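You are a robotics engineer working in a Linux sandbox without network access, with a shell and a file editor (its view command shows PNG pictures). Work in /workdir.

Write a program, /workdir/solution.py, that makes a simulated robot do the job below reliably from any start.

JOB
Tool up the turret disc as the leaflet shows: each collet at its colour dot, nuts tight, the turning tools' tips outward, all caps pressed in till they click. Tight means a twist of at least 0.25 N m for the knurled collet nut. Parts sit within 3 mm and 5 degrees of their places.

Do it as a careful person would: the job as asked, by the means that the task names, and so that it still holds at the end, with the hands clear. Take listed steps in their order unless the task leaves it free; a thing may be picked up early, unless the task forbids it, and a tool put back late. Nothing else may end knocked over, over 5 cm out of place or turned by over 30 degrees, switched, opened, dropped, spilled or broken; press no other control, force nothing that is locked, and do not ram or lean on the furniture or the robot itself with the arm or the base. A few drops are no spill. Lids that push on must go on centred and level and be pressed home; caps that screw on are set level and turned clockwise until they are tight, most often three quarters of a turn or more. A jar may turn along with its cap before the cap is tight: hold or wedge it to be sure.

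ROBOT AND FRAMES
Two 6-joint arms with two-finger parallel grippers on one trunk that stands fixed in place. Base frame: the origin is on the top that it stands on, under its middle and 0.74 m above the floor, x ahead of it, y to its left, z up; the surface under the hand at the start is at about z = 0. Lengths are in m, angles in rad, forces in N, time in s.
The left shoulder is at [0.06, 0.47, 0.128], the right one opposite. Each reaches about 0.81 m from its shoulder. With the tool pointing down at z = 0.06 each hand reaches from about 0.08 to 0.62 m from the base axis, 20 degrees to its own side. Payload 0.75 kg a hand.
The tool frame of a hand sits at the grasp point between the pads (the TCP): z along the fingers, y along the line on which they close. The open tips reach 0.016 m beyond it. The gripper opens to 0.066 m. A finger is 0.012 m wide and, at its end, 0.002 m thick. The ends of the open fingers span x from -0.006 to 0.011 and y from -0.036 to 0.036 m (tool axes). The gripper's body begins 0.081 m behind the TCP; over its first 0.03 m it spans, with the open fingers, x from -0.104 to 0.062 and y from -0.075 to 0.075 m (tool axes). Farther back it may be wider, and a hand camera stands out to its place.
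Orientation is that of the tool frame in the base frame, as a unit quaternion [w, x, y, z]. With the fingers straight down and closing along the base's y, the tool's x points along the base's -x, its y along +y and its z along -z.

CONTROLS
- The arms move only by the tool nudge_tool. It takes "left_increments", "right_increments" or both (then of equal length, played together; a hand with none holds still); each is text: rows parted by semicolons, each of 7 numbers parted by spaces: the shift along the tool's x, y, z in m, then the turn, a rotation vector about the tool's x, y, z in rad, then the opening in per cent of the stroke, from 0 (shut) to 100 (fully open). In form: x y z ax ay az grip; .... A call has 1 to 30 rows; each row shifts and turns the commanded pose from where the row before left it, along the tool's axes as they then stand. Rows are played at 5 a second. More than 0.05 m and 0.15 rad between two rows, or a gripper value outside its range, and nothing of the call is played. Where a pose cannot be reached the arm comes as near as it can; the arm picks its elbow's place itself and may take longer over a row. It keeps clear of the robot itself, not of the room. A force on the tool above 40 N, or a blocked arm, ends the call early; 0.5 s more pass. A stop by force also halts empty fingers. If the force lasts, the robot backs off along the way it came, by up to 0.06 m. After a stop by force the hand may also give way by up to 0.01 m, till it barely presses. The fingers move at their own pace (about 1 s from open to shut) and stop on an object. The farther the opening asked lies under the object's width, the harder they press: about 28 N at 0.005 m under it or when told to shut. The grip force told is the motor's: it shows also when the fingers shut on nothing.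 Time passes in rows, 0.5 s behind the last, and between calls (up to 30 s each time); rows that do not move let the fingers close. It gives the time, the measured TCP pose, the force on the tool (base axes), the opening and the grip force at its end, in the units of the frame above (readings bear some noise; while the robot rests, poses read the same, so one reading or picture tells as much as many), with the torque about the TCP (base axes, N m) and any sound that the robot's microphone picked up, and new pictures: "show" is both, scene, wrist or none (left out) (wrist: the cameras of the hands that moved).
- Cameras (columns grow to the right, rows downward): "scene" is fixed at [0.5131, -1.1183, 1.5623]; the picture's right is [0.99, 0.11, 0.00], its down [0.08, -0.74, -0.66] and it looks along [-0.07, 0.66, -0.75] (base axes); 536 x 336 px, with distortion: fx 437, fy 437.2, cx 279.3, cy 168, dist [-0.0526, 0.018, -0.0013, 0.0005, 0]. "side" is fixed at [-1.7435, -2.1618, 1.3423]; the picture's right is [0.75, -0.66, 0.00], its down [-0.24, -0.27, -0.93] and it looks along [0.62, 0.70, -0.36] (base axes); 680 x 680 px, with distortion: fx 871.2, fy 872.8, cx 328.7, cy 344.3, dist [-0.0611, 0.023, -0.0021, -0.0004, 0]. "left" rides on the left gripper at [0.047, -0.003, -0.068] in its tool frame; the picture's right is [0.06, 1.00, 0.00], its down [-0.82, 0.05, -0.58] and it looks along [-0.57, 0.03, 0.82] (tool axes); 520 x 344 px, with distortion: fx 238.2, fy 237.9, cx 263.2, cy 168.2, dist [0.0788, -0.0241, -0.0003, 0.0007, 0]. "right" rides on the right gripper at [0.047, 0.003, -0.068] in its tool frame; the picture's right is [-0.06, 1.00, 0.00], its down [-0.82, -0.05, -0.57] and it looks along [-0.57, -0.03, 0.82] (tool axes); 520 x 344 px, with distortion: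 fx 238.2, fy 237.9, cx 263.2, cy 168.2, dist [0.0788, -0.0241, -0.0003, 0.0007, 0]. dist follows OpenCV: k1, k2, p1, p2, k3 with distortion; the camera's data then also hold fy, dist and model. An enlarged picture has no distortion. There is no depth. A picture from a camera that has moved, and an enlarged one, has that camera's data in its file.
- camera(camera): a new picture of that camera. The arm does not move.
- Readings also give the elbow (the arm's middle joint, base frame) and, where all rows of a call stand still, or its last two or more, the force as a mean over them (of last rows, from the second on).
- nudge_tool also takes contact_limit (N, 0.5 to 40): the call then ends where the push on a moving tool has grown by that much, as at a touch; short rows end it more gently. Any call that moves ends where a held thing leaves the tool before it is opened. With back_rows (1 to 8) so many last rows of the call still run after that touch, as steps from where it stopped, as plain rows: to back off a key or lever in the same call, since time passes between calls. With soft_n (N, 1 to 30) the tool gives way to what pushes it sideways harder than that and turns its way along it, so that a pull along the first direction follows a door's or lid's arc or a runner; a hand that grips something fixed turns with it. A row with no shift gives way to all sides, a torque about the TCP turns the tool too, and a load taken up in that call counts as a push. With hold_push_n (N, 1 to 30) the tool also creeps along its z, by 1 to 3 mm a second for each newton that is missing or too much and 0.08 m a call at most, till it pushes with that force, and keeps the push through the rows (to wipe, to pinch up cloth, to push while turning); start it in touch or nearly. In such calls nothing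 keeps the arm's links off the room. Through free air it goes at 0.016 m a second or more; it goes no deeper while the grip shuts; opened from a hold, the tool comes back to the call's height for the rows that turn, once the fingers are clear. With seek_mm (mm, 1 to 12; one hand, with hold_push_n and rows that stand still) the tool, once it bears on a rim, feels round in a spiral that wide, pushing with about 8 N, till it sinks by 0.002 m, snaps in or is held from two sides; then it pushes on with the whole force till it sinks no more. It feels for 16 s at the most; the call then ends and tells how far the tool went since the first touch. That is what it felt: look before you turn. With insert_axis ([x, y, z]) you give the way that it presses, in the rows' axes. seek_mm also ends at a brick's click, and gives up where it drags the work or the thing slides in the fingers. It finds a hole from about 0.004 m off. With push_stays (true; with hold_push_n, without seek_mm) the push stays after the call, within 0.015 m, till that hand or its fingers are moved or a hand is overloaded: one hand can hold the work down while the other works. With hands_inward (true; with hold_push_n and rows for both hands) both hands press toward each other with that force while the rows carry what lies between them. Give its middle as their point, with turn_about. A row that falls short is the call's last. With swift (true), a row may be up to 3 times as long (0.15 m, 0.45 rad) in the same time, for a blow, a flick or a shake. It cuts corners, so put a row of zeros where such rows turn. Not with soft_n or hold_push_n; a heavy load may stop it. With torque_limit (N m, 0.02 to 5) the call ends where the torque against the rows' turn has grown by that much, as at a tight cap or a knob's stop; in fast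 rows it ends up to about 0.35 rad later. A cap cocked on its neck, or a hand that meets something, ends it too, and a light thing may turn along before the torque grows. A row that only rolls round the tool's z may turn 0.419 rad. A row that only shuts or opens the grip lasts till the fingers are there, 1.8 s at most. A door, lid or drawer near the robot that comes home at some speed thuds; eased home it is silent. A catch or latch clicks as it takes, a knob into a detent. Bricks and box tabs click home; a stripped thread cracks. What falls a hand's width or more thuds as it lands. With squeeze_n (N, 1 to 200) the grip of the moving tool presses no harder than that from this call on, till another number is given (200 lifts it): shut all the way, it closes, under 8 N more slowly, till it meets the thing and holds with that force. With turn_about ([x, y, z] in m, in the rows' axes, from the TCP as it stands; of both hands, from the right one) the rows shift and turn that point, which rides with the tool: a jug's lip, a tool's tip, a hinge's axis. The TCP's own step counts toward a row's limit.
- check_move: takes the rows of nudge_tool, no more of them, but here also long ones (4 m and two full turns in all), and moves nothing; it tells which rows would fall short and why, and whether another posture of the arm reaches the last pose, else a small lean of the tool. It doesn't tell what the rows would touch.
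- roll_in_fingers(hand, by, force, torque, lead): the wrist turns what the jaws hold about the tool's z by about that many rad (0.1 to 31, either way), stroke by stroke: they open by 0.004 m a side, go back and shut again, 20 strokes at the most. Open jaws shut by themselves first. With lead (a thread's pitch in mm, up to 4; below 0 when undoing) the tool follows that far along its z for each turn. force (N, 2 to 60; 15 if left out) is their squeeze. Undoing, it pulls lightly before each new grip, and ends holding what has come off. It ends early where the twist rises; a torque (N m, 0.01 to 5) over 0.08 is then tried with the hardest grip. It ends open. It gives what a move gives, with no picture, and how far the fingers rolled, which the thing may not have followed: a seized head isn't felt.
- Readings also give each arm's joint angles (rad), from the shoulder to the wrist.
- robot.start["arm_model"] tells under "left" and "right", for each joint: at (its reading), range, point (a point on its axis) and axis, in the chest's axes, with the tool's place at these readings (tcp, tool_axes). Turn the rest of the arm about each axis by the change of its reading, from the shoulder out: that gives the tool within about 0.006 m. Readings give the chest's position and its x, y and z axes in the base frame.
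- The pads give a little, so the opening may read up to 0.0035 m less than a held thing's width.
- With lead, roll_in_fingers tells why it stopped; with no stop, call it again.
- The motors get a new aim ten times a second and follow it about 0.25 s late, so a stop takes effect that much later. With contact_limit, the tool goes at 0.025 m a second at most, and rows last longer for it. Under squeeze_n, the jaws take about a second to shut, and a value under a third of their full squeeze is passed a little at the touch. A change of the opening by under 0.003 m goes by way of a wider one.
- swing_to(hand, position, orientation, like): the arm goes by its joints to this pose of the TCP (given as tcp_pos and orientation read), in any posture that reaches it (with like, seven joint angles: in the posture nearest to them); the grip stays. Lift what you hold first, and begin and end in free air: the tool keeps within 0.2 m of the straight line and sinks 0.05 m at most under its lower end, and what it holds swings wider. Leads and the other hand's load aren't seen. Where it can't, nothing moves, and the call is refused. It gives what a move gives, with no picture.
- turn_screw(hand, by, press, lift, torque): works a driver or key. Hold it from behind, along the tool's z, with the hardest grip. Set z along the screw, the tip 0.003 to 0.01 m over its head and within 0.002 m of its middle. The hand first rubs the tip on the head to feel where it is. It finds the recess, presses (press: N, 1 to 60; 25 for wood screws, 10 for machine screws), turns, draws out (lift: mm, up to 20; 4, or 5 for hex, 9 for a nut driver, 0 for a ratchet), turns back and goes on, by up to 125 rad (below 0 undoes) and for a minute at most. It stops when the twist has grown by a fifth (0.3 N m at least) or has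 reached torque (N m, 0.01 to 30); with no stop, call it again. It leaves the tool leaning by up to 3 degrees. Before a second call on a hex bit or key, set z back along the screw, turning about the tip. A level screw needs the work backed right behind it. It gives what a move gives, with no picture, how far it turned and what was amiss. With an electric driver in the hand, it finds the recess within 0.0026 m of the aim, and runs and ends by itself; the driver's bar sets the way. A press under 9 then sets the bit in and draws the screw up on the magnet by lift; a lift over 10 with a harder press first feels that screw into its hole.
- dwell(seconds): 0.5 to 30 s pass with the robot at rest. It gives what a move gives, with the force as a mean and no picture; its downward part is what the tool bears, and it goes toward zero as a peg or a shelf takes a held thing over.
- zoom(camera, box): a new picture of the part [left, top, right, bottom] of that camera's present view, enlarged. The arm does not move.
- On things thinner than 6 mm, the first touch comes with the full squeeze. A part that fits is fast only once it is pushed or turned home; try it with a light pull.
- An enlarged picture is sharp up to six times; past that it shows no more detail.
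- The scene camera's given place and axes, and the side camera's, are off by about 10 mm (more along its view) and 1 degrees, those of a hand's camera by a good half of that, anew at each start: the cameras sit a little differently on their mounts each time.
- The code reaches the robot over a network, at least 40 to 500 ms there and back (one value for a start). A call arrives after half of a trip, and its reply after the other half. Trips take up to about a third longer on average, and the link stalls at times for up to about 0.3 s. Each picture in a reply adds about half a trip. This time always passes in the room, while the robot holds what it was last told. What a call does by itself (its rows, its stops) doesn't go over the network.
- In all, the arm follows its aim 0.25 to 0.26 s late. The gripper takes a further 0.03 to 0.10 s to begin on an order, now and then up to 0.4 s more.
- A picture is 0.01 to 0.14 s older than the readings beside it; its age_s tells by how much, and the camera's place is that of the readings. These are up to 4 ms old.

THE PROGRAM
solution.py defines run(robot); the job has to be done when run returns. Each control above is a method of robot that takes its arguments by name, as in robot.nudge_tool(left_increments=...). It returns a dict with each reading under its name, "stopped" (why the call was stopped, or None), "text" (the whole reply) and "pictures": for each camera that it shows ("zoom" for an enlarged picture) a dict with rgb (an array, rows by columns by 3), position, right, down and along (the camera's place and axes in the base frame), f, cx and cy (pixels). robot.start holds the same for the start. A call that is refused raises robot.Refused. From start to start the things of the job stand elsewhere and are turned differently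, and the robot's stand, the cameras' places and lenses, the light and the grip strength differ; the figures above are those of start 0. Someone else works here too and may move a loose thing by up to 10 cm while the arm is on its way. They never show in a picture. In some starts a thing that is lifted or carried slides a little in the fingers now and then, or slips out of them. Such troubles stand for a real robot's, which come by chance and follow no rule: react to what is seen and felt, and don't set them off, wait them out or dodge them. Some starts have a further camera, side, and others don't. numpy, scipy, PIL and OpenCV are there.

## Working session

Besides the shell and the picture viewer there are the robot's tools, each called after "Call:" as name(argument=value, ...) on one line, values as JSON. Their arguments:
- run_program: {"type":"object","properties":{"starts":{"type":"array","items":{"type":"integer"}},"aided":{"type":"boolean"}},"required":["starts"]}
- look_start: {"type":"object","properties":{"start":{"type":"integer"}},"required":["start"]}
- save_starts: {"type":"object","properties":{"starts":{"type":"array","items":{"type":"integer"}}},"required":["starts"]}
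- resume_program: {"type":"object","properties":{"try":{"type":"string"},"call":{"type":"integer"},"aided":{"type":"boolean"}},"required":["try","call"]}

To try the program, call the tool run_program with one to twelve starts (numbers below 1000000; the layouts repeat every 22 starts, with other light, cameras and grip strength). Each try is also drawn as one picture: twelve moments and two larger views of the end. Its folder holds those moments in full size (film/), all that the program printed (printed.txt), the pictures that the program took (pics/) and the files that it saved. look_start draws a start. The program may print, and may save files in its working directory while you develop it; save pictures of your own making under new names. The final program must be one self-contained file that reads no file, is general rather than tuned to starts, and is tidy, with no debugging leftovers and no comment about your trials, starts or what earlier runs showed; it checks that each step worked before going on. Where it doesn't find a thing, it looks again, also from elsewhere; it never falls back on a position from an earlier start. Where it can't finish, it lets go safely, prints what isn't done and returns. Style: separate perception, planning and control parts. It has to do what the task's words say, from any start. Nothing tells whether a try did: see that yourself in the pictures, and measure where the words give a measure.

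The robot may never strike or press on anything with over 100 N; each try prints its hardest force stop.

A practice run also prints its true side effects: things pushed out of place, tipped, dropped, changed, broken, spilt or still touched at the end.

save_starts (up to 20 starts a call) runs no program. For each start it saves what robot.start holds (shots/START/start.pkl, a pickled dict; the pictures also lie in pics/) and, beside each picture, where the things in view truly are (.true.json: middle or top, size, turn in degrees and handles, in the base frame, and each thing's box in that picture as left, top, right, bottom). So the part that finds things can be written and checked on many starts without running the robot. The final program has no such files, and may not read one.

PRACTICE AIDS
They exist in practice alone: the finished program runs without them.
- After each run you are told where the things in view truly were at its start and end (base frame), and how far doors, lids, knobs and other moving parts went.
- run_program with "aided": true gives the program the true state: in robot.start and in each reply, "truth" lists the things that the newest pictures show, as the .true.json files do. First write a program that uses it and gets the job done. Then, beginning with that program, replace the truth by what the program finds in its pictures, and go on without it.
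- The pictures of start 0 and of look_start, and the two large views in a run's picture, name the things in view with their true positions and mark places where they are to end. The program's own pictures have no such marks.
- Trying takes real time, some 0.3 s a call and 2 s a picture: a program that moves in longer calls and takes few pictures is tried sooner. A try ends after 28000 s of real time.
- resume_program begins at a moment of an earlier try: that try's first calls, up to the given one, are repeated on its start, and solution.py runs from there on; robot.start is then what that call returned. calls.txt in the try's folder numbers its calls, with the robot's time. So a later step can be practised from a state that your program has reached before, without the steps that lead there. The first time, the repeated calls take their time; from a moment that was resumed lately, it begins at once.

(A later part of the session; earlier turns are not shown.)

```bash
cd /workdir; cat src/a_geometry.py src/b_kinematics.py src/c_view.py src/d_catalogue.py
```

```text
import copy
import itertools
import math
from collections import Counter
from functools import cached_property, lru_cache
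from typing import NamedTuple

import cv2
import numpy as np
from scipy.optimize import linear_sum_assignment
from scipy.spatial import ConvexHull
from scipy.spatial.transform import Rotation

MM = 0.001
DEG = math.pi / 180
X_AXIS, Y_AXIS, UP = np.eye(3)
POINTING_DOWN = np.diag([-1.0, 1, -1, 1])


# =============================================================================
# Geometry
# =============================================================================

def unit(v):
    v = np.asarray(v, float)
    return v / np.maximum(np.linalg.norm(v, axis=-1, keepdims=True), 1e-12)


def rot(vector):
    """Rotation matrix of a rotation vector."""
    return cv2.Rodrigues(np.asarray(vector, float))[0]


def rotvec(matrix):
    return Rotation.from_matrix(matrix).as_rotvec()


def pose(position=(0, 0, 0), axes=np.eye(3)):
    frame = np.eye(4)
    frame[:3, :3] = axes
    frame[:3, 3] = position
    return frame


def shift(x=0.0, y=0.0, z=0.0):
    return pose((x, y, z))


def turn(axis, angle):
    return pose(axes=rot(np.asarray(axis, float) * angle))


def twist(values):
    """Pose from a shift and a rotation vector."""
    return pose(values[:3], rot(values[3:6]))


def untwist(frame):
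    return np.concatenate([frame[:3, 3], rotvec(frame[:3, :3])])


def inverse(frame):
    return pose(-frame[:3, :3].T @ frame[:3, 3], frame[:3, :3].T)


def adjoint(frame):
    """Takes a small twist given in the frame to the same motion given in its parent."""
    axes = frame[:3, :3]
    return np.block([[axes, np.cross(frame[:3, 3], axes, axisb=0, axisc=0)], [np.zeros((3, 3)), axes]])


def apply(frame, points):
    return np.asarray(points) @ frame[:3, :3].T + frame[:3, 3]


def angle_between(a, b):
    return math.acos(np.clip(unit(a) @ unit(b), -1, 1))


def wrap(angle, period=2 * math.pi):
    return (angle + period / 2) % period - period / 2


def ramp(value, start, end):
    """0 up to start, then growing with the square to 1 at end."""
    return np.maximum((value - start) / (end - start), 0) ** 2


def blend(a, b, share):
    """The pose that lies a share of the way along the straight line from a to b."""
    return a @ twist(untwist(inverse(a) @ b) * share)


def swing(a, b):
    """Smallest rotation that takes direction a to direction b."""
    axis = np.cross(unit(a), unit(b))
    if np.linalg.norm(axis) < 1e-9:
        axis = np.cross(a, X_AXIS if abs(unit(a)[0]) < 0.9 else Y_AXIS)
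    return rot(unit(axis) * angle_between(a, b))


def heading(frame):
    return math.atan2(frame[1, 0], frame[0, 0])


def lattice(*axes):
    return np.stack(np.meshgrid(*axes, indexing="ij"), axis=-1).reshape(-1, len(axes))


def peaks(scores, places, count, apart):
    """The indices of the best scores whose places lie some way apart."""
    scores, chosen = scores.copy(), []
    for _ in range(count):
        chosen.append(scores.argmax())
        scores[np.linalg.norm(places - places[chosen[-1]], axis=1) < apart] = -np.inf
    return chosen


def rectangle(half_x, half_y, corner=0.0):
    """Anticlockwise outline, with its corners cut off if asked."""
    x, y, c = half_x, half_y, corner
    if not corner:
        return np.array([(x, y), (-x, y), (-x, -y), (x, -y)])
    return np.array([(x, y - c), (x - c, y), (c - x, y), (-x, y - c),
                     (-x, c - y), (c - x, -y), (x - c, -y), (x, c - y)])


def regular(sides, apothem):
    angles = (np.arange(sides) + 0.5) * 2 * math.pi / sides
    return np.column_stack([np.cos(angles), np.sin(angles)]) * apothem / math.cos(math.pi / sides)


class Solid:
    """A convex piece of a body: its faces' planes, and points along its edges."""

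    def __init__(self, corners, colour, spacing):
        hull = ConvexHull(corners)
        planes = np.unique(np.round(hull.equations, 6), axis=0)
        self.normals, self.offsets = planes[:, :3], -planes[:, 3]
        self.corners = corners[hull.vertices]
        self.colour = colour
        skin = [self.corners]
        for face, (ends, beside) in enumerate(zip(hull.simplices, hull.neighbors)):
            for k, other in enumerate(beside):
                if other > face and hull.equations[face, :3] @ hull.equations[other, :3] < 0.999:
                    a, b = corners[np.delete(ends, k)]
                    skin.append(np.linspace(a, b, int(np.linalg.norm(b - a) / spacing) + 2)[1:-1])
        self.skin = np.vstack(skin)


class Shape:
    """A body as convex solids plus points along the edges that a camera can see.

    The builders take millimetres; everything stored is in metres.
    """

    def __init__(self, spacing=2.0):
        self.spacing = spacing
        self.edges = np.zeros((0, 13))   # point, tangent, the two faces' normals, weight
        self.cones = []                  # round faces, whose outline depends on the view
        self.solids = []
        self.colour = "steel"

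    def in_colour(self, colour):
        """Set the colour of the solids that are added next."""
        self.colour = colour
        return self

    def _add(self, points, tangents, normal_a, normal_b, weight):
        columns = np.broadcast_arrays(points * MM, tangents, normal_a, normal_b)
        rows = np.hstack(columns + (np.full((len(points), 1), weight),))
        self.edges = np.vstack([self.edges, rows])

    def line(self, start, end, normal_a, normal_b, weight=1.0):
        start, end = np.asarray(start, float), np.asarray(end, float)
        count = max(1, round(np.linalg.norm(end - start) / self.spacing))
        steps = (np.arange(count)[:, None] + 0.5) / count
        self._add(start + steps * (end - start), unit(end - start), unit(normal_a), unit(normal_b), weight)
        return self

    def outline(self, corners, z, weight=1.0):
        """A polygon drawn on, or cut into, an upward face."""
        for a, b in zip(corners, np.roll(corners, -1, axis=0)):
            self.line((*a, z), (*b, z), UP, UP, weight)
        return self

    def circle(self, radius, z, centre=(0, 0), faces=((0, 1), (0, 1)), weight=1.0):
        """A ring edge; faces gives the (radial, axial) normals on its two sides."""
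        count = max(16, round(2 * math.pi * radius / self.spacing))
        angles = np.arange(count) * 2 * math.pi / count
        radial = np.column_stack([np.cos(angles), np.sin(angles), np.zeros(count)])
        normals = [unit(radial * out + UP * up) for out, up in faces]
        self._add(radial * radius + (*centre, z), np.cross(UP, radial), *normals, weight)
        return self

    def solid(self, corners):
        self.solids.append(Solid(np.asarray(corners, float) * MM, self.colour, 1.5 * self.spacing * MM))
        return self

    def box(self, xs, ys, zs):
        return self.solid(list(itertools.product(xs, ys, zs)))

    def prism(self, corners, bottom, top, weight=1.0, foot=1.0):
        corners = np.asarray(corners, float)
        following = np.roll(corners, -1, axis=0)
        sides = unit(np.cross(np.pad(following - corners, ((0, 0), (0, 1))), UP))
        for i, (a, b) in enumerate(zip(corners, following)):
            self.line((*a, top), (*b, top), UP, sides[i], weight)
            if foot:
                self.line((*a, bottom), (*b, bottom), -UP, sides[i], weight * foot)
            self.line((*a, bottom), (*a, top), sides[i - 1], sides[i], weight)
        return self.solid([(*c, z) for c in corners for z in (bottom, top)])

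    def lathe(self, profile, centre=(0, 0), weight=1.0):
        """A convex turned body; profile lists (radius, z) from the bottom up."""
        profile = np.asarray(profile, float)
        steps = np.diff(profile, axis=0)
        normals = np.vstack([(0, -1), unit(steps[:, ::-1] * (1, -1)), (0, 1)])
        for i, (radius, z) in enumerate(profile):
            self.circle(radius, z, centre, normals[i:i + 2], weight)
        for a, b, normal in zip(profile, profile[1:], normals[1:]):
            count = round(np.linalg.norm(b - a) / self.spacing)
            if count:
                along = a + (np.arange(count)[:, None] + 0.5) / count * (b - a)
                self.cones.append((along * MM, normal, np.array([*centre, 0]) * MM, weight))
        ring = regular(16, 0.99)
        return self.solid([(*(c * radius + centre), z) for radius, z in profile for c in ring])

    @cached_property
    def corners(self):
        return np.vstack([solid.corners for solid in self.solids])

    @cached_property
    def skin(self):
        return np.vstack([solid.skin for solid in self.solids])

    @cached_property
    def bounds(self):
        return np.array([self.corners.min(axis=0), self.corners.max(axis=0)])

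    @cached_property
    def middle(self):
        return self.bounds.mean(axis=0)

    @cached_property
    def radius(self):
        return np.linalg.norm(self.corners - self.middle, axis=1).max()

    def hides(self, points, eye, margin=0.0):
        """Whether the body, grown by margin, lies between the eye and each point."""
        rays = eye - points
        lengths = np.linalg.norm(rays, axis=1)
        rays = rays / lengths[:, None]
        hidden = np.zeros(len(points), bool)
        for solid in self.solids:
            slope = solid.normals @ rays.T
            slope[np.abs(slope) < 1e-9] = 1e-9
            reach = (solid.offsets[:, None] + margin - solid.normals @ points.T) / slope
            enter = np.where(slope < 0, reach, 0).max(axis=0, initial=0)
            leave = np.where(slope > 0, reach, lengths).min(axis=0)
            leave = np.minimum(leave, lengths)
            hidden |= leave - enter > 1.5 * MM
        return hidden

    @cached_property
    def planes(self):
        """All solids' planes, padded to the same number for each."""
        most = max(len(solid.offsets) for solid in self.solids)
        return np.array([np.resize(np.column_stack([solid.normals, solid.offsets]), (most, 4)) for solid in self.solids])

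    def distance_to(self, points):
        """About how far each point is from the body; negative inside."""
        return (self.planes[..., :3] @ points.T - self.planes[..., 3:]).max(axis=1).min(axis=0)

    def moved(self, before, after):
        """The longest way that any of its corners has gone between two poses."""
        return np.linalg.norm(apply(after, self.corners) - apply(before, self.corners), axis=1).max()

    def seen_from(self, eye):
        """Points, tangents and weights of the edges that are visible from the eye."""
        sight = unit(eye - self.edges[:, :3])
        facing = np.maximum((sight * self.edges[:, 6:9]).sum(1), (sight * self.edges[:, 9:12]).sum(1))
        rows = [self.edges[facing > 0.03][:, [0, 1, 2, 3, 4, 5, 12]]]
        for along, (out, up), centre, weight in self.cones:
            x, y, z = eye - centre
            radius, height = along[0]
            cosine = (out * radius - up * (z - height)) / (out * math.hypot(x, y) + 1e-12)
            if abs(cosine) < 1:
                for angle in math.atan2(y, x) + np.array([1, -1]) * math.acos(cosine):
                    radial = np.array([math.cos(angle), math.sin(angle), 0])
                    points = centre + along[:, :1] * radial + along[:, 1:] * UP
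                    rows.append(np.hstack([points, np.tile([*(out * UP - up * radial), weight], (len(points), 1))]))
        rows = np.vstack(rows)
        rows = rows[~self.hides(rows[:, :3], eye)]
        broadside = np.linalg.norm(np.cross(unit(eye - rows[:, :3]), rows[:, 3:6]), axis=1)
        return rows[:, :3], rows[:, 3:6], rows[:, 6] * np.minimum(broadside / 0.3, 1)
# =============================================================================
# Geometry: the arms
# =============================================================================

class Chain:
    """One arm's kinematics, and the calibration that turns readings into true poses."""

    # Joint offsets, joint sag per N m, then the camera's shift and turn on its mount.
    ERROR_SPREAD = np.array([1 * DEG, 0.5 * DEG, 0.5 * DEG, 3 * DEG, 2 * DEG, 3 * DEG]
                            + [0.001 * DEG, 0.05 * DEG, 0.1 * DEG, 0.3 * DEG, 0.3 * DEG, 0.3 * DEG]
                            + [4 * MM, 4 * MM, 8 * MM, 0.5 * DEG, 0.5 * DEG, 0.5 * DEG])

    def __init__(self, start, side):
        model = start["arm_model"][side]
        joints = [0, 1, 3, 4, 5, 6]
        points = np.array(model["point"])[joints] + start["chest position"]
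        mirror = math.copysign(1, model["axis"][0][2])
        self.side = side
        self.signs = np.array([mirror, 1, 1, mirror, 1, mirror])
        self.limits = np.sort(np.array(model["range"])[joints] * self.signs[:, None], axis=1)
        self.shoulder = points[1]
        self.upper = np.linalg.norm(points[2] - points[1])
        self.fore = np.linalg.norm(points[4] - points[2])
        self.hand = np.linalg.norm(np.add(model["tcp"], start["chest position"]) - points[4])
        elbow = points[2] - points[1]
        outward = rot(UP * mirror * model["at"][0]) @ X_AXIS
        self.crank = math.atan2(elbow @ outward, elbow[2]) - model["at"][1]
        self.mount = inverse(self.read_tool(start)) @ View(start["pictures"][side]).frame
        self.errors = np.zeros(len(self.ERROR_SPREAD))
        self.calibrated = False
        self.camera_gains = np.ones(3, np.float32)

    def read_tool(self, reply):
        w, x, y, z = reply[self.side + "_orientation"]
        return pose(reply[self.side + "_tcp_pos"], Rotation.from_quat([x, y, z, w]).as_matrix())

    def read_joints(self, reply):
        return np.delete(reply[self.side + "_joint angles"], 2) * self.signs

    def links(self, q):
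        """A point on each joint's axis, the axes, and the tool's pose."""
        yawed = rot(UP * q[0])
        elbow = self.shoulder + yawed @ rot(Y_AXIS * (q[1] + self.crank))[:, 2] * self.upper
        fore = yawed @ rot(Y_AXIS * (q[1] + q[2]))
        wrist = elbow + fore[:, 2] * self.fore
        rolled = fore @ rot(UP * q[3])
        tool = rolled @ rot(Y_AXIS * q[4]) @ rot(UP * q[5])
        points = np.array([self.shoulder, self.shoulder, elbow, wrist, wrist, wrist])
        axes = np.array([UP, yawed[:, 1], yawed[:, 1], fore[:, 2], rolled[:, 1], tool[:, 2]])
        return points, axes, pose(wrist + tool[:, 2] * self.hand, tool)

    def stretch(self, tools):
        """How far the wrist is from the shoulder, as a share of the straight arm."""
        wrists = tools[..., :3, 3] - tools[..., :3, 2] * self.hand - self.shoulder
        return np.linalg.norm(wrists, axis=-1) / (self.upper + self.fore)

    def joints_for(self, tools):
        """Joint angles for one or many poses, elbow up and wrist unflipped; the nearest if out of reach."""
        x, y, z = np.moveaxis(tools[..., :3, 3] - tools[..., :3, 2] * self.hand - self.shoulder, -1, 0)
        span = np.clip(self.stretch(tools), 0.02, 1 - 1e-6) * (self.upper + self.fore)
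        slope = np.arctan2(np.hypot(x, y), z)
        upper = slope - np.arccos((span ** 2 + self.upper ** 2 - self.fore ** 2) / (2 * span * self.upper))
< truncated lines 359-569 >
...reply) @ chain.mount
        self.joints = chain.read_joints(reply)
        self.gap = reply[chain.side + "_finger_gap"]
        self.relocate()

    def relocate(self):
        self.frame = self.chain.true_camera(self.read_frame, self.joints)
        self.gains = self.chain.camera_gains
        fingers = self.paint([(finger_shape(round(self.gap / MM, 1)), self.frame @ inverse(self.chain.true_mount()))])
        margin = int(self.focal[0] / (110 if self.chain.calibrated else 22))
        self.blocked = cv2.dilate(fingers, np.ones((2 * margin + 1, 2 * margin + 1))) > 0
        self.__dict__.pop("colours", None)

    def on_hand(self):
        """The same view, placed in the tool's frame."""
        view = copy.copy(self)
        view.frame = self.chain.true_mount()
        return view


def outline_in(view, shape, in_camera, others=()):
    """The shape's visible edge points with their pixels, picture normals and weights.

    others lists (shape, pose in the camera) of things that may stand in the way.
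    """
    points, tangents, weights = shape.seen_from(inverse(in_camera)[:3, 3])
    spots = apply(in_camera, points)
    pixels = view.project(spots)
    steps = view.project(apply(in_camera, points + tangents * 1e-4)) - pixels
    keep = view.shows(pixels) & (spots[:, 2] > 0.01)
    middle = apply(in_camera, shape.middle)
    for other, frame in others:
        centre = apply(frame, other.middle)
        nearest = middle * np.clip(centre @ middle / (middle @ middle), 0, 1)
        if np.linalg.norm(centre - nearest) < other.radius + shape.radius:
            back = inverse(frame)
            keep[keep] = ~other.hides(apply(back, spots[keep]), back[:3, 3])
    return points[keep], pixels[keep], unit(steps[keep, ::-1] * (1, -1)), weights[keep]


def outline_scores(view, maps, shape, frame, moves):
    """How much of the shape's outline lies on a view's edge maps after each of some shifts, and how much there is."""
    into = inverse(view.frame)
    points, _, normals, weights = outline_in(view, shape, into @ frame)
    some = slice(None, None, len(points) // 60 + 1)
    u, v = np.rint(view.project(apply(into @ frame, points[some]) + (moves @ into[:3, :3].T)[:, None])).astype(int).T
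    bins = np.rint(np.arctan2(normals[some, 1:], normals[some, :1]) * 8 / math.pi).astype(int) % 8
    return weights[some] @ maps[bins, v.clip(0, view.height - 1), u.clip(0, view.width - 1)], weights[some].sum()


def match_edges(view, shape, in_camera, reach, others=()):
    """For each visible edge point, the picture's best edge within reach pixels.

    Returns the points, their normals, the matched pixels, the matches' weights
    and the points' own weights.
    """
    points, pixels, normals, weights = outline_in(view, shape, in_camera, others)
    if not len(points):
        return points, normals, pixels, weights, weights
    reach = max(2, int(round(reach)))
    strength = view.edge_profiles(pixels, normals, reach + 1)
    left, middle, right = strength[:, :-2], strength[:, 1:-1], strength[:, 2:]
    offsets = np.arange(-reach, reach + 1)
    quality = np.clip((middle - view.grain) / (middle + view.grain), 0, 1) * ((middle >= left) & (middle > right))
    best = np.argmax(quality * np.exp(-0.5 * (offsets / (0.7 * reach)) ** 2), axis=1)
    pick = np.arange(len(points)), best
    fine = 0.5 * (left - right)[pick] / np.minimum((left - 2 * middle + right)[pick], -1e-6)
    found = pixels + normals * (offsets[best] + np.clip(fine, -0.5, 0.5))[:, None]
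    return points, normals, found, weights * quality[pick] * view.shows(found), weights
# =============================================================================
# The job's things (sizes in millimetres, each part from its foot up)
# =============================================================================

HUB_HEIGHT = 8.5
DISC_LEVEL = 59.8
COLLET_STATIONS = {"red": 2, "yellow": 4, "green": 7}


def station(number, radius=101.7, height=0.0):
    """A station's place on the disc's face, with x pointing outward."""
    return turn(UP, (number - 1) * 45 * DEG) @ shift(radius * MM, 0, height * MM)


def dot(colour):
    return station(COLLET_STATIONS[colour], 46, HUB_HEIGHT)


def disc_shape():
    shape = Shape(4.0).in_colour("grey").prism(regular(8, 133.2), -40, 0, foot=0)
    shape.prism(regular(8, 78), 0, HUB_HEIGHT, foot=0).circle(21, HUB_HEIGHT)
    shape.spacing = 2.5
    for number in range(1, 9):
        shape.circle(10.2, 0, station(number)[:2, 3] / MM)
    for colour in COLLET_STATIONS:
        shape.circle(8.6, HUB_HEIGHT, dot(colour)[:2, 3] / MM, weight=2)
    return shape


def plate_shape():
    shape = Shape(4.0).in_colour("white").prism(rectangle(78.6, 118.9), -36.5, 0, foot=0.3)
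    for centre in itertools.product((-42.1, 42.1), (-82.2, 0, 82.2)):
        shape.circle(10.5, 0, centre)
    return shape


def leaflet_shape():
    shape, face = Shape(8.0).in_colour("white"), (-260, 0, 143)
    corners = np.array([(0, -210, 0), (0, 210, 0), (143, 210, 260), (143, -210, 260)])
    for a, b in zip(corners, np.roll(corners, -1, axis=0)):
        shape.line(a, b, face, face)
    return shape.solid([*corners, (195, -210, 0), (195, 210, 0)])


def mast_shape():
    shape = Shape(6.0).in_colour("grey").lathe([(52, 0), (52, 45)]).in_colour("black").lathe([(45, 45), (34, 115)])
    return shape.solid([(x + back, y, z) for back, z, size in ((0, 100, 22), (-190, 700, 60)) for x, y in regular(8, size)])


def arm_base_shape():
    shape = Shape(5.0).in_colour("black").prism(regular(8, 100), 0, 8).lathe([(66, 8), (63, 80)])
    return shape.lathe([(52, 80), (45, 150)]).box((-185, -60), (-55, 55), (0, 62))


PAD_X = 3.0 * MM
TIP_Z = 16.0 * MM
PAD = shift(PAD_X, 0, TIP_Z - 5 * MM)


@lru_cache(maxsize=None)
def finger_shape(gap):
    """Both fingers in the tool's frame; the edges are those that the camera sees of open ones."""
    shape = Shape(2.0).in_colour("black")
    tip = [(8.1, 0, 16), (8.1, 1.7, 16), (-1.7, 0, 16), (-1.7, 1.7, 16)]
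    middle = [(18.9, 3, -29), (18.9, 15.2, -29), (-9.5, 0, -29), (-9.5, 14, -29)]
    root = [(26, 4, -68), (26, 21, -68), (-16, 0, -68), (-16, 21, -68)]
    for side in (1, -1):
        a, b, c = ((np.array(ring) + (0, gap / 2, 0)) * (1, side, 1) for ring in (tip, middle, root))
        shape.line(a[1], b[1], -UP, -UP).line(a[2], 1.4 * b[2] - 0.4 * a[2], -UP, -UP)
        shape.line(a[0], a[2], -UP, -UP, 4).line(a[0], a[1], -UP, -UP, 4)
        shape.solid([*a, *b]).solid([*b, *c])
    return shape


@lru_cache(maxsize=None)
def hand_shape(gap):
    """The room that the whole hand takes, a little more than it looks."""
    shape = Shape(5.0).box((-26, 33), (-79, 79), (-109, -66)).box((20, 66), (-22, 22), (-100, -61))
    shape.box((-119, -50), (-31, 31), (-146, -84)).box((-60, 39), (-39, 39), (-235, -95))
    shape.spacing = 2.0
    rings = [((8.1, -2), 1.7, 16), ((22, -25), 27, -45), ((26, -26), 30, -68)]
    for side in (1, -1):
        shape.solid([(x, side * (gap / 2 + y), z) for xs, thickness, z in rings for x in xs for y in (0, thickness)])
    return shape


def cap_shape(colour, stem, neck, head, top, bevel):
    shape = Shape(2.0).in_colour(colour).lathe([(stem, 0), (stem, neck)])
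    return shape.lathe([(head, neck), (head, top - bevel), (head - bevel, top)])


def holder_shape(colour):
    shape = Shape(2.5).lathe([(9, 0), (9, 32)], weight=0.5)
    return shape.in_colour(colour).prism(rectangle(23, 23, 2.5), 32, 50)


def collet_shape(colour, mouth):
    shape = Shape(1.5).lathe([(9.5, 0), (12.5, 23.8)], weight=0.5)
    return shape.in_colour(colour).lathe([(12.5, 23.8), (12.5, 33.2), (11.55, 35)]).circle(mouth, 35)


def drill_shape(colour, radius, length, point):
    shape = Shape(2.0).in_colour(colour).lathe([(radius, 0), (radius, length - point)])
    return shape.solid([(x, y, length - point) for x, y in regular(8, radius * 0.9)] + [(0, 0, length)])


def nut_shape():
    shape = Shape(2.0).in_colour("black").lathe([(20.5, 0), (20.5, 25.1), (19.7, 26)])
    return shape.circle(9.2, 26).circle(16, 0, faces=((0, -1), (0, -1)))


def turning_tool_shape(colour, insert):
    shape = Shape(1.5).in_colour(colour).box((-6, 6), (-6, 6), (0, 66)).box((0, 13.5), (-6, 6), (54, 66))
    corners = np.array([(-6, 0, 0), (6, 0, 0), (6, 0, 54), (13.5, 0, 54), (13.5, 0, 66), (-6, 0, 66)])
    faces, side = [-UP, X_AXIS, -UP, X_AXIS, UP, -X_AXIS], 6 * Y_AXIS
    for i, (a, b) in enumerate(zip(corners, np.roll(corners, -1, axis=0))):
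        shape.line(a + side, b + side, faces[i], side).line(a - side, b - side, faces[i], -side)
        shape.line(a - side, a + side, faces[i - 1], faces[i])
    return shape.in_colour("gold").prism(insert, 66, 70).circle(1.9, 70, (11.7, 0), weight=0.5)


class Band(NamedTuple):
    """A stretch of a part's axis that the fingers can take: round, or flat on `sides` sides."""
    bottom: float
    top: float
    width: float
    sides: int = 0
    cost: float = 0.0


class Kind:
    """A sort of thing.

    symmetry is how often it looks the same in a turn about its axis (0: always).
    rests lists the (tilt, spin) in degrees at which it can lie on a level surface.
    """

    def __init__(self, name, shape, colour, symmetry, rests=((0, 0),), bands=(), level=None):
        self.name, self.shape, self.colour, self.symmetry, self.bands = name, shape, colour, symmetry, bands
        self.rests = []
        for tilt, spin in rests:
            tipped = turn(Y_AXIS, tilt * DEG) @ turn(UP, spin * DEG)
            x, y, _ = apply(tipped, shape.middle)
            height = -apply(tipped, shape.corners)[:, 2].min() if level is None else level
            self.rests.append(shift(-x, -y, height) @ tipped)
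        self.level = self.rests[0][2, 3]
        self.stands = np.ptp(shape.corners[shape.corners[:, 2] < MM, 0]) > 11 * MM or len(rests) == 1
        self.free_rests = self.rests if self.stands else self.rests[1:]

    def twins(self, frame, round_count=24):
        """The poses that look the same as the given one."""
        count = self.symmetry or round_count
        return np.array([frame @ turn(UP, 2 * math.pi * k / count) for k in range(count)])

    def headings(self, rest, step):
        """The turns about the vertical that give different looks to a resting pose."""
        upright = abs(rest[2, 2]) > 0.99
        if upright and not self.symmetry:
            return [0.0]
        return np.arange(0, 2 * math.pi / (self.symmetry if upright else 1) - 1e-6, step)


def tilts(*angles):
    return [(angle, 0) for angle in angles]


DISC = Kind("disc", disc_shape(), "grey", 1, level=DISC_LEVEL * MM)
PLATE = Kind("plate", plate_shape(), "white", 2)
RACK = Kind("rack", Shape(3.0).in_colour("white").prism(rectangle(60.1, 117.9), -29, 0, foot=0.3), "white", 2)
LEAFLET = Kind("leaflet", leaflet_shape(), "white", 1)
MAST = Kind("mast", mast_shape(), "black", 1)
ARM_BASE = Kind("arm base", arm_base_shape(), "black", 1)

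BLUE_CAP = Kind("blue cap", cap_shape("blue", 8.8, 13.5, 16, 24.1, 1.55), "blue", 0,
                tilts(0, 62.6, 90, 180), [Band(13.5, 22.5, 32), Band(0, 13.5, 18, cost=1)])
ORANGE_CAP = Kind("orange cap", cap_shape("orange", 19.9, 10.4, 26, 22.8, 2.1), "orange", 0,
                  tilts(0, 60, 90, 180), [Band(10.4, 21, 52), Band(0, 10.4, 39.8, cost=1)])
CAPS = (BLUE_CAP, ORANGE_CAP)
FLANGE, SHANK = Band(32, 50, 46, 4), Band(0, 32, 18, cost=3)
COLLET_HOLDER = Kind("collet holder", holder_shape("steel").lathe([(16, 50), (16, 73), (15.1, 74)]).circle(13, 74),
                     "steel", 4,
                     tilts(0, 66.4, 90, 108, 180), [FLANGE, Band(50, 73, 32, cost=1.5), SHANK])
TURNING_HOLDER = Kind("turning holder", holder_shape("black").prism(rectangle(16, 16), 50, 74).outline(rectangle(7.2, 7.2), 74),
                      "black", 4, tilts(0, 66.4, 90, 106, 180), [FLANGE, Band(50, 74, 32, 4), SHANK])
HOLDERS = (COLLET_HOLDER, TURNING_HOLDER)
COLLETS = {colour: Kind(colour + " collet", collet_shape(colour, mouth), colour, 0, tilts(0, 86, 180),
                        [Band(22, 34, 25), Band(0, 20, 22.5, cost=2)])
           for colour, mouth in (("red", 5.2), ("yellow", 6.2), ("green", 7.2))}
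SPOT_DRILL = Kind("spot drill", drill_shape("gold", 4, 66, 4), "gold", 0, tilts(0, 90), [Band(0, 62, 8)])
TWIST_DRILL = Kind("twist drill", drill_shape("black", 5, 76, 3), "black", 0, tilts(0, 90), [Band(0, 73, 10)])
REAMER = Kind("reamer", drill_shape("steel", 6, 74, 1), "steel", 0, tilts(0, 90), [Band(0, 73, 12)])
NUT = Kind("nut", nut_shape(), "black", 0, tilts(0, 90, 180), [Band(0, 25, 41.5)])
NUT_OPENING = 54
NUT_LEAD = 1.7
TOOL_RESTS = [(0, 0), (90, 90), (90, -90), (90, 180), (76, 0)]
TOOL_BANDS = [Band(0, 65, 12, 4)]
FACING_TOOL = Kind("facing tool", turning_tool_shape("black", [(23.1, 0), (12, 5.7), (1.9, 0), (12, -5.7)]), "black", 1,
                   TOOL_RESTS, TOOL_BANDS)
THREADING_TOOL = Kind("threading tool", turning_tool_shape("steel", [(21.5, 0), (7.2, 5.9), (7.2, -5.9)]), "steel", 1,
                      TOOL_RESTS, TOOL_BANDS)

# The rack has one row of holes for the collets and one for the tools: where a thing's foot is in each.
RACK_ROWS = [(tuple(COLLETS.values()), [shift(-33 * MM, y * MM, -9 * MM) for y in (-75, 0, 75)]),
             ((SPOT_DRILL, TWIST_DRILL, REAMER, FACING_TOOL, THREADING_TOOL),
              [shift(32.5 * MM, y * MM, -25 * MM) for y in (-96, -48, 0, 48, 96)])]
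RACKED = [kind for row, _ in RACK_ROWS for kind in row]


class Step(NamedTuple):
    """One part's fitting: its station (0: the middle), and its foot's height above the disc there.

    entry is how far it is let in, and proud how much of that is left when its own weight has done its part;
    over is how far before that it is already passing round something.
    """
    kind: Kind
    number: int
    height: float
    entry: float
    proud: float = 0.0
    seat: Kind = DISC
    over: float = 0.0

    @property
    def place(self):
        return station(self.number, height=self.height) if self.number else shift(z=self.height * MM)

    def __str__(self):
        return f"the {self.kind.name} " + (f"at station {self.number}" if self.number else "in the middle")


DRILLS = {"green": REAMER, "yellow": TWIST_DRILL, "red": SPOT_DRILL}
STEPS = ([Step(ORANGE_CAP, 0, 0, 8.5, 2)]
         + [Step(BLUE_CAP, number, -11, 11, 2) for number in (3, 6, 8)]
         + [Step(COLLET_HOLDER, number, -32, 32) for number in (4, 2, 7)]
         + [Step(TURNING_HOLDER, number, -32, 32) for number in (5, 1)]
         + [Step(COLLETS[colour], COLLET_STATIONS[colour], 18.4, 24, 0, COLLET_HOLDER) for colour in COLLETS]
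         + [Step(DRILLS[colour], COLLET_STATIONS[colour], 18, 35.4, 0, COLLETS[colour]) for colour in COLLETS]
         + [Step(NUT, number, 31, 17, 5.5, COLLET_HOLDER, 49) for number in (7, 4, 2)]
         + [Step(FACING_TOOL, 1, 18, 24, 0, TURNING_HOLDER), Step(THREADING_TOOL, 5, 18, 24, 0, TURNING_HOLDER)])
PARTS = [step.kind for step in STEPS]
```

```bash
cd /workdir; sed -n 58,130p src/b_kinematics.py; sed -n 1,150p src/c_view.py
```

```text
        """Joint angles for one or many poses, elbow up and wrist unflipped; the nearest if out of reach."""
        x, y, z = np.moveaxis(tools[..., :3, 3] - tools[..., :3, 2] * self.hand - self.shoulder, -1, 0)
        span = np.clip(self.stretch(tools), 0.02, 1 - 1e-6) * (self.upper + self.fore)
        slope = np.arctan2(np.hypot(x, y), z)
        upper = slope - np.arccos((span ** 2 + self.upper ** 2 - self.fore ** 2) / (2 * span * self.upper))
        fore = slope + np.arccos((span ** 2 + self.fore ** 2 - self.upper ** 2) / (2 * span * self.fore))
        yaw = np.arctan2(y, x)
        across = np.stack([-np.sin(yaw), np.cos(yaw), 0 * yaw], axis=-1)
        along = np.stack([np.cos(yaw) * np.sin(fore), np.sin(yaw) * np.sin(fore), np.cos(fore)], axis=-1)
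        wrist = np.stack([np.cross(across, along), across, along], axis=-2) @ tools[..., :3, :3]
        return np.stack([yaw, upper - self.crank, fore - upper + self.crank,
                         np.arctan2(wrist[..., 1, 2], wrist[..., 0, 2]), np.arccos(np.clip(wrist[..., 2, 2], -1, 1)),
                         np.arctan2(wrist[..., 2, 1], -wrist[..., 2, 0])], axis=-1)

    def play(self, q):
        """How far each joint trails its command before friction lets it move."""
        reach = np.linalg.norm((self.links(q)[2][:3, 3] - self.shoulder)[:2])
        return np.array([2.4, 4 + 21 * reach, 9, 2.2, 3.8, 2.4]) * 1e-3

    def strain(self, tools, heavy=False, leeway=0):
        """How awkward each pose is for the arm; infinite where it should not go, unless there is leeway.

        In a nearly straight arm the joints' friction reads as a large force, the more so under a heavy load.
        """
        q, stretch, margin = self.joints_for(tools), self.stretch(tools), 0.16 - 0.07 * leeway
        inside = ((q > self.limits[:, 0] + margin) & (q < self.limits[:, 1] - margin)).all(axis=-1)
        possible = (inside & (stretch < 0.977 + 0.01 * leeway) & (q[..., 4] > (15 - 3 * leeway) * DEG)
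                    & (np.abs(q[..., 0]) < 2.2))
        cost = (ramp(stretch, 0.9, 0.945 if heavy else 0.975) * 3 + ramp(q[..., 4], 40 * DEG, 14 * DEG) * 2
                + ramp(np.abs(q[..., 3]), 0.8, 2.9) * 2 + ramp(np.abs(q[..., 5]), 0.5, 2.9) * 0.6)
        return np.where(possible, cost, np.inf)

    def correction(self, q, errors):
        """The motion, in the base frame, from the pose that is read to the true one."""
        points, axes, tool = self.links(q)
        shoulder, elbow, wrist = points[1:4]
        centres = np.array([shoulder, 0.4 * shoulder + 0.6 * elbow, 0.65 * elbow + 0.35 * wrist,
                            0.15 * elbow + 0.85 * wrist, 0.75 * wrist + 0.25 * tool[:3, 3],
                            apply(tool, (-0.01, 0, -0.09))])
        weights = np.array([0, 7.7, 3.1, 4.0, 2.0, 6.4])
        carried = np.cumsum(weights[::-1])[::-1, None]
        moments = np.cumsum((centres * weights[:, None])[::-1], axis=0)[::-1] - points * carried
        torques = moments[:, 0] * axes[:, 1] - moments[:, 1] * axes[:, 0]
        motion = np.eye(4)
        for point, axis, angle in zip(points, axes, errors[:6] + errors[6:12] * torques):
            turned = rot(axis * angle)
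            motion = motion @ pose(point - turned @ point, turned)
        return motion

    def true_tool(self, read, q):
        return self.correction(q, self.errors) @ read

    def true_mount(self, errors=None):
        return self.mount @ twist((self.errors if errors is None else errors)[12:])

    def true_camera(self, read, q, errors=None):
        errors = self.errors if errors is None else errors
        return self.correction(q, errors) @ read @ twist(errors[12:])

    def reading_for(self, true):
        """The pose that must be read for the tool to be truly at the given one."""
        read = true
        for _ in range(3):
            read = inverse(self.correction(self.joints_for(read), self.errors)) @ true
        return read
# =============================================================================
# Perception: pictures and edge fitting
# =============================================================================

COLOURS = ["table", "grey", "white", "steel", "black", "red", "orange", "yellow", "gold", "green", "blue"]
TABLE_COLOUR = np.array([70, 112, 113], np.float32)


class View:
    """A picture with its lens; frame is the camera's pose (right, down, along)."""

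    def __init__(self, picture):
        self.rgb = np.ascontiguousarray(picture["rgb"], np.uint8)
        self.height, self.width = self.rgb.shape[:2]
        self.focal = np.array([picture["f"], picture.get("fy", picture["f"])], float)
        self.centre = np.array([picture["cx"], picture["cy"]], float)
        self.dist = np.array(picture.get("dist", np.zeros(5)), float)
        axes = np.column_stack([picture["right"], picture["down"], picture["along"]])
        self.frame = pose(picture["position"], Rotation.from_matrix(axes).as_matrix())
        self.blocked = np.zeros((self.height, self.width), bool)
        self.gains = np.ones(3, np.float32)

    @cached_property
    def tones(self):
        return cv2.GaussianBlur(np.log(self.rgb.astype(np.float32) + 25), (0, 0), 0.7)

    def project(self, points):
        """Pixels of points that are given in the camera's frame."""
        xy = points[..., :2] / np.maximum(points[..., 2:], 1e-3)
        x, y = xy[..., 0], xy[..., 1]
        k1, k2, p1, p2, _ = self.dist
        r2 = np.minimum(x * x + y * y, 2.5)
        scale = 1 + k1 * r2 + k2 * r2 * r2
        bent = np.stack([x * scale + 2 * p1 * x * y + p2 * (r2 + 2 * x * x),
                         y * scale + 2 * p2 * x * y + p1 * (r2 + 2 * y * y)], axis=-1)
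        return bent * self.focal + self.centre

    def pixels(self, points):
        return self.project(apply(inverse(self.frame), points))

    def rays(self, pixels):
        """Directions in the camera's frame, scaled to unit depth."""
        lens = np.array([[self.focal[0], 0, self.centre[0]], [0, self.focal[1], self.centre[1]], [0, 0, 1]])
        xy = cv2.undistortPoints(np.asarray(pixels, float).reshape(-1, 1, 2), lens, self.dist)[:, 0]
        return np.column_stack([xy, np.ones(len(xy))])

    def on_level(self, pixels, z):
        """Where the rays through the pixels meet the level plane at height z."""
        rays = self.rays(pixels) @ self.frame[:3, :3].T
        eye = self.frame[:3, 3]
        return eye + rays * ((z - eye[2]) / np.minimum(rays[:, 2], -1e-3))[:, None]

    def shows(self, pixels, border=2):
        u, v = np.rint(np.clip(pixels, -1e4, 1e4)).astype(int).T
        inside = (u >= border) & (v >= border) & (u < self.width - border) & (v < self.height - border)
        return inside & ~self.blocked[np.clip(v, 0, self.height - 1), np.clip(u, 0, self.width - 1)]

    @cached_property
    def grain(self):
        """The edge strength that plain surfaces show."""
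        steps = np.linalg.norm(self.tones[::3, 2:] - self.tones[::3, :-2], axis=2)[~self.blocked[::3, 1:-1]] / 2
        return max(0.008, 1.3 * np.median(steps))

    def edge_profiles(self, pixels, normals, reach):
        """Edge strength along each normal, from -reach to reach pixels."""
        steps = np.arange(-reach - 1, reach + 2)[None, :, None]
        total = 0
        for aside in (-1.2, 0, 1.2):
            spots = pixels[:, None] + steps * normals[:, None] + aside * (normals[:, ::-1] * (1, -1))[:, None]
            total = total + cv2.remap(self.tones, spots.astype(np.float32), None, cv2.INTER_LINEAR,
                                      borderMode=cv2.BORDER_REPLICATE)
        return np.linalg.norm(total[:, 2:] - total[:, :-2], axis=2) / 6

    def edge_evidence(self):
        """For each of eight directions, how surely an edge runs that way at each pixel."""
        smooth = cv2.GaussianBlur(self.tones, (0, 0), 0.7)
        dx, dy = cv2.Sobel(smooth, -1, 1, 0) / 8, cv2.Sobel(smooth, -1, 0, 1) / 8
        xx, yy, xy = (dx * dx).sum(2), (dy * dy).sum(2), (dx * dy).sum(2)
        strength = np.sqrt(xx + yy)
        direction = 0.5 * np.arctan2(2 * xy, xx - yy)
        floor = 1.3 * self.grain
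        quality = np.clip((strength - floor) / (strength + floor), 0, 1) * ~self.blocked
        return [quality * np.cos(direction - k * math.pi / 8) ** 8 for k in range(8)]

    @cached_property
    def edge_maps(self):
        """The edge evidence, blurred as suits a search among far things."""
        blur = max(1.0, self.focal[0] / 300)
        return np.array([cv2.GaussianBlur(layer, (0, 0), blur) * blur ** 0.7 for layer in self.edge_evidence()], np.float32)

    def wide_edge_maps(self, radius):
        """The edge evidence, widened by so many pixels to either side."""
        kernel = cv2.getStructuringElement(cv2.MORPH_ELLIPSE, (2 * int(radius) + 1,) * 2)
        return np.array([cv2.GaussianBlur(cv2.dilate(cv2.GaussianBlur(layer, (0, 0), 1), kernel), (0, 0), radius)
                         for layer in self.edge_evidence()], np.float32)

    def box_round(self, pixels, most_zoom):
        """A part of the picture, of its own proportions, that holds the pixels."""
        size = np.array([self.width, self.height])
        low, high = pixels.min(axis=0) - 4, pixels.max(axis=0) + 4
        span = size * np.clip(((high - low) / size).max(), 1 / most_zoom, 1)
        corner = np.clip((low + high - span) / 2, 0, size - span)
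        return [int(value) for value in (*corner, *(corner + span))]

    def silhouette(self, solid, frame, floor):
        """Corner pixels of the area that a solid covers above a level, or None if it is out of sight."""
        spots = apply(frame, solid.skin)
        spots = apply(inverse(self.frame), spots[spots[:, 2] > floor])
        spots = spots[np.abs(spots[:, :2]).max(axis=1) < 3 * spots[:, 2]]
        return cv2.convexHull(np.rint(self.project(spots)).astype(np.int32)) if len(spots) > 2 else None

    def paint(self, bodies, floor=-np.inf):
        """A picture of the colour numbers that these (shape, pose) would show; 0 where there is none."""
        canvas = np.zeros((self.height, self.width), np.uint8)
        for shape, frame in bodies:
            eye = apply(inverse(frame), self.frame[:3, 3])
            for solid in sorted(shape.solids, key=lambda s: -(s.normals @ eye - s.offsets).max()):
                corners = self.silhouette(solid, frame, floor)
                if corners is not None:
                    cv2.fillConvexPoly(canvas, corners, COLOURS.index(solid.colour))
        return canvas

    def table_colour(self):
        hue, saturation, value = cv2.split(cv2.cvtColor(self.rgb, cv2.COLOR_RGB2HSV))
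        return self.rgb[(abs(hue - 90.0) < 12) & (saturation > 60) & (value > 50) & ~self.blocked]

    @cached_property
    def colours(self):
        """For each colour's name, the pixels that may be of that colour."""
        rgb = cv2.GaussianBlur(self.rgb, (0, 0), 0.7) * self.gains
        hsv = cv2.cvtColor(np.clip(rgb, 0, 255).astype(np.uint8), cv2.COLOR_RGB2HSV)
        hue, saturation, value = cv2.split(hsv)
        table = (hue > 80) & (hue < 99) & (saturation > 62) & (value > 38)
        pale = saturation < 62
        yellow = (hue > 16) & (hue < 36) & (saturation > 110) & (value > 45)
        return {"table": table, "yellow": yellow, "gold": yellow,
                "red": ((hue < 6) | (hue > 172)) & (saturation > 110) & (value > 60),
                "orange": (hue >= 6) & (hue <= 16) & (saturation > 140) & (value > 80),
                "green": (hue > 54) & (hue < 78) & (saturation > 95) & (value > 45),
                "blue": (hue > 101) & (hue < 125) & (saturation > 105) & (value > 55),
                "black": ~table & (value < 92) & ((saturation < 105) | (value < 45)),
                "white": pale & (value > 125), "grey": pale & (value > 55), "steel": pale & (value > 55)}


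class HandView(View):
    """A hand camera's picture, placed by the arm's calibration, with the fingers masked out."""

    def __init__(self, picture, chain, reply):
        super().__init__(picture)
        self.chain = chain
```

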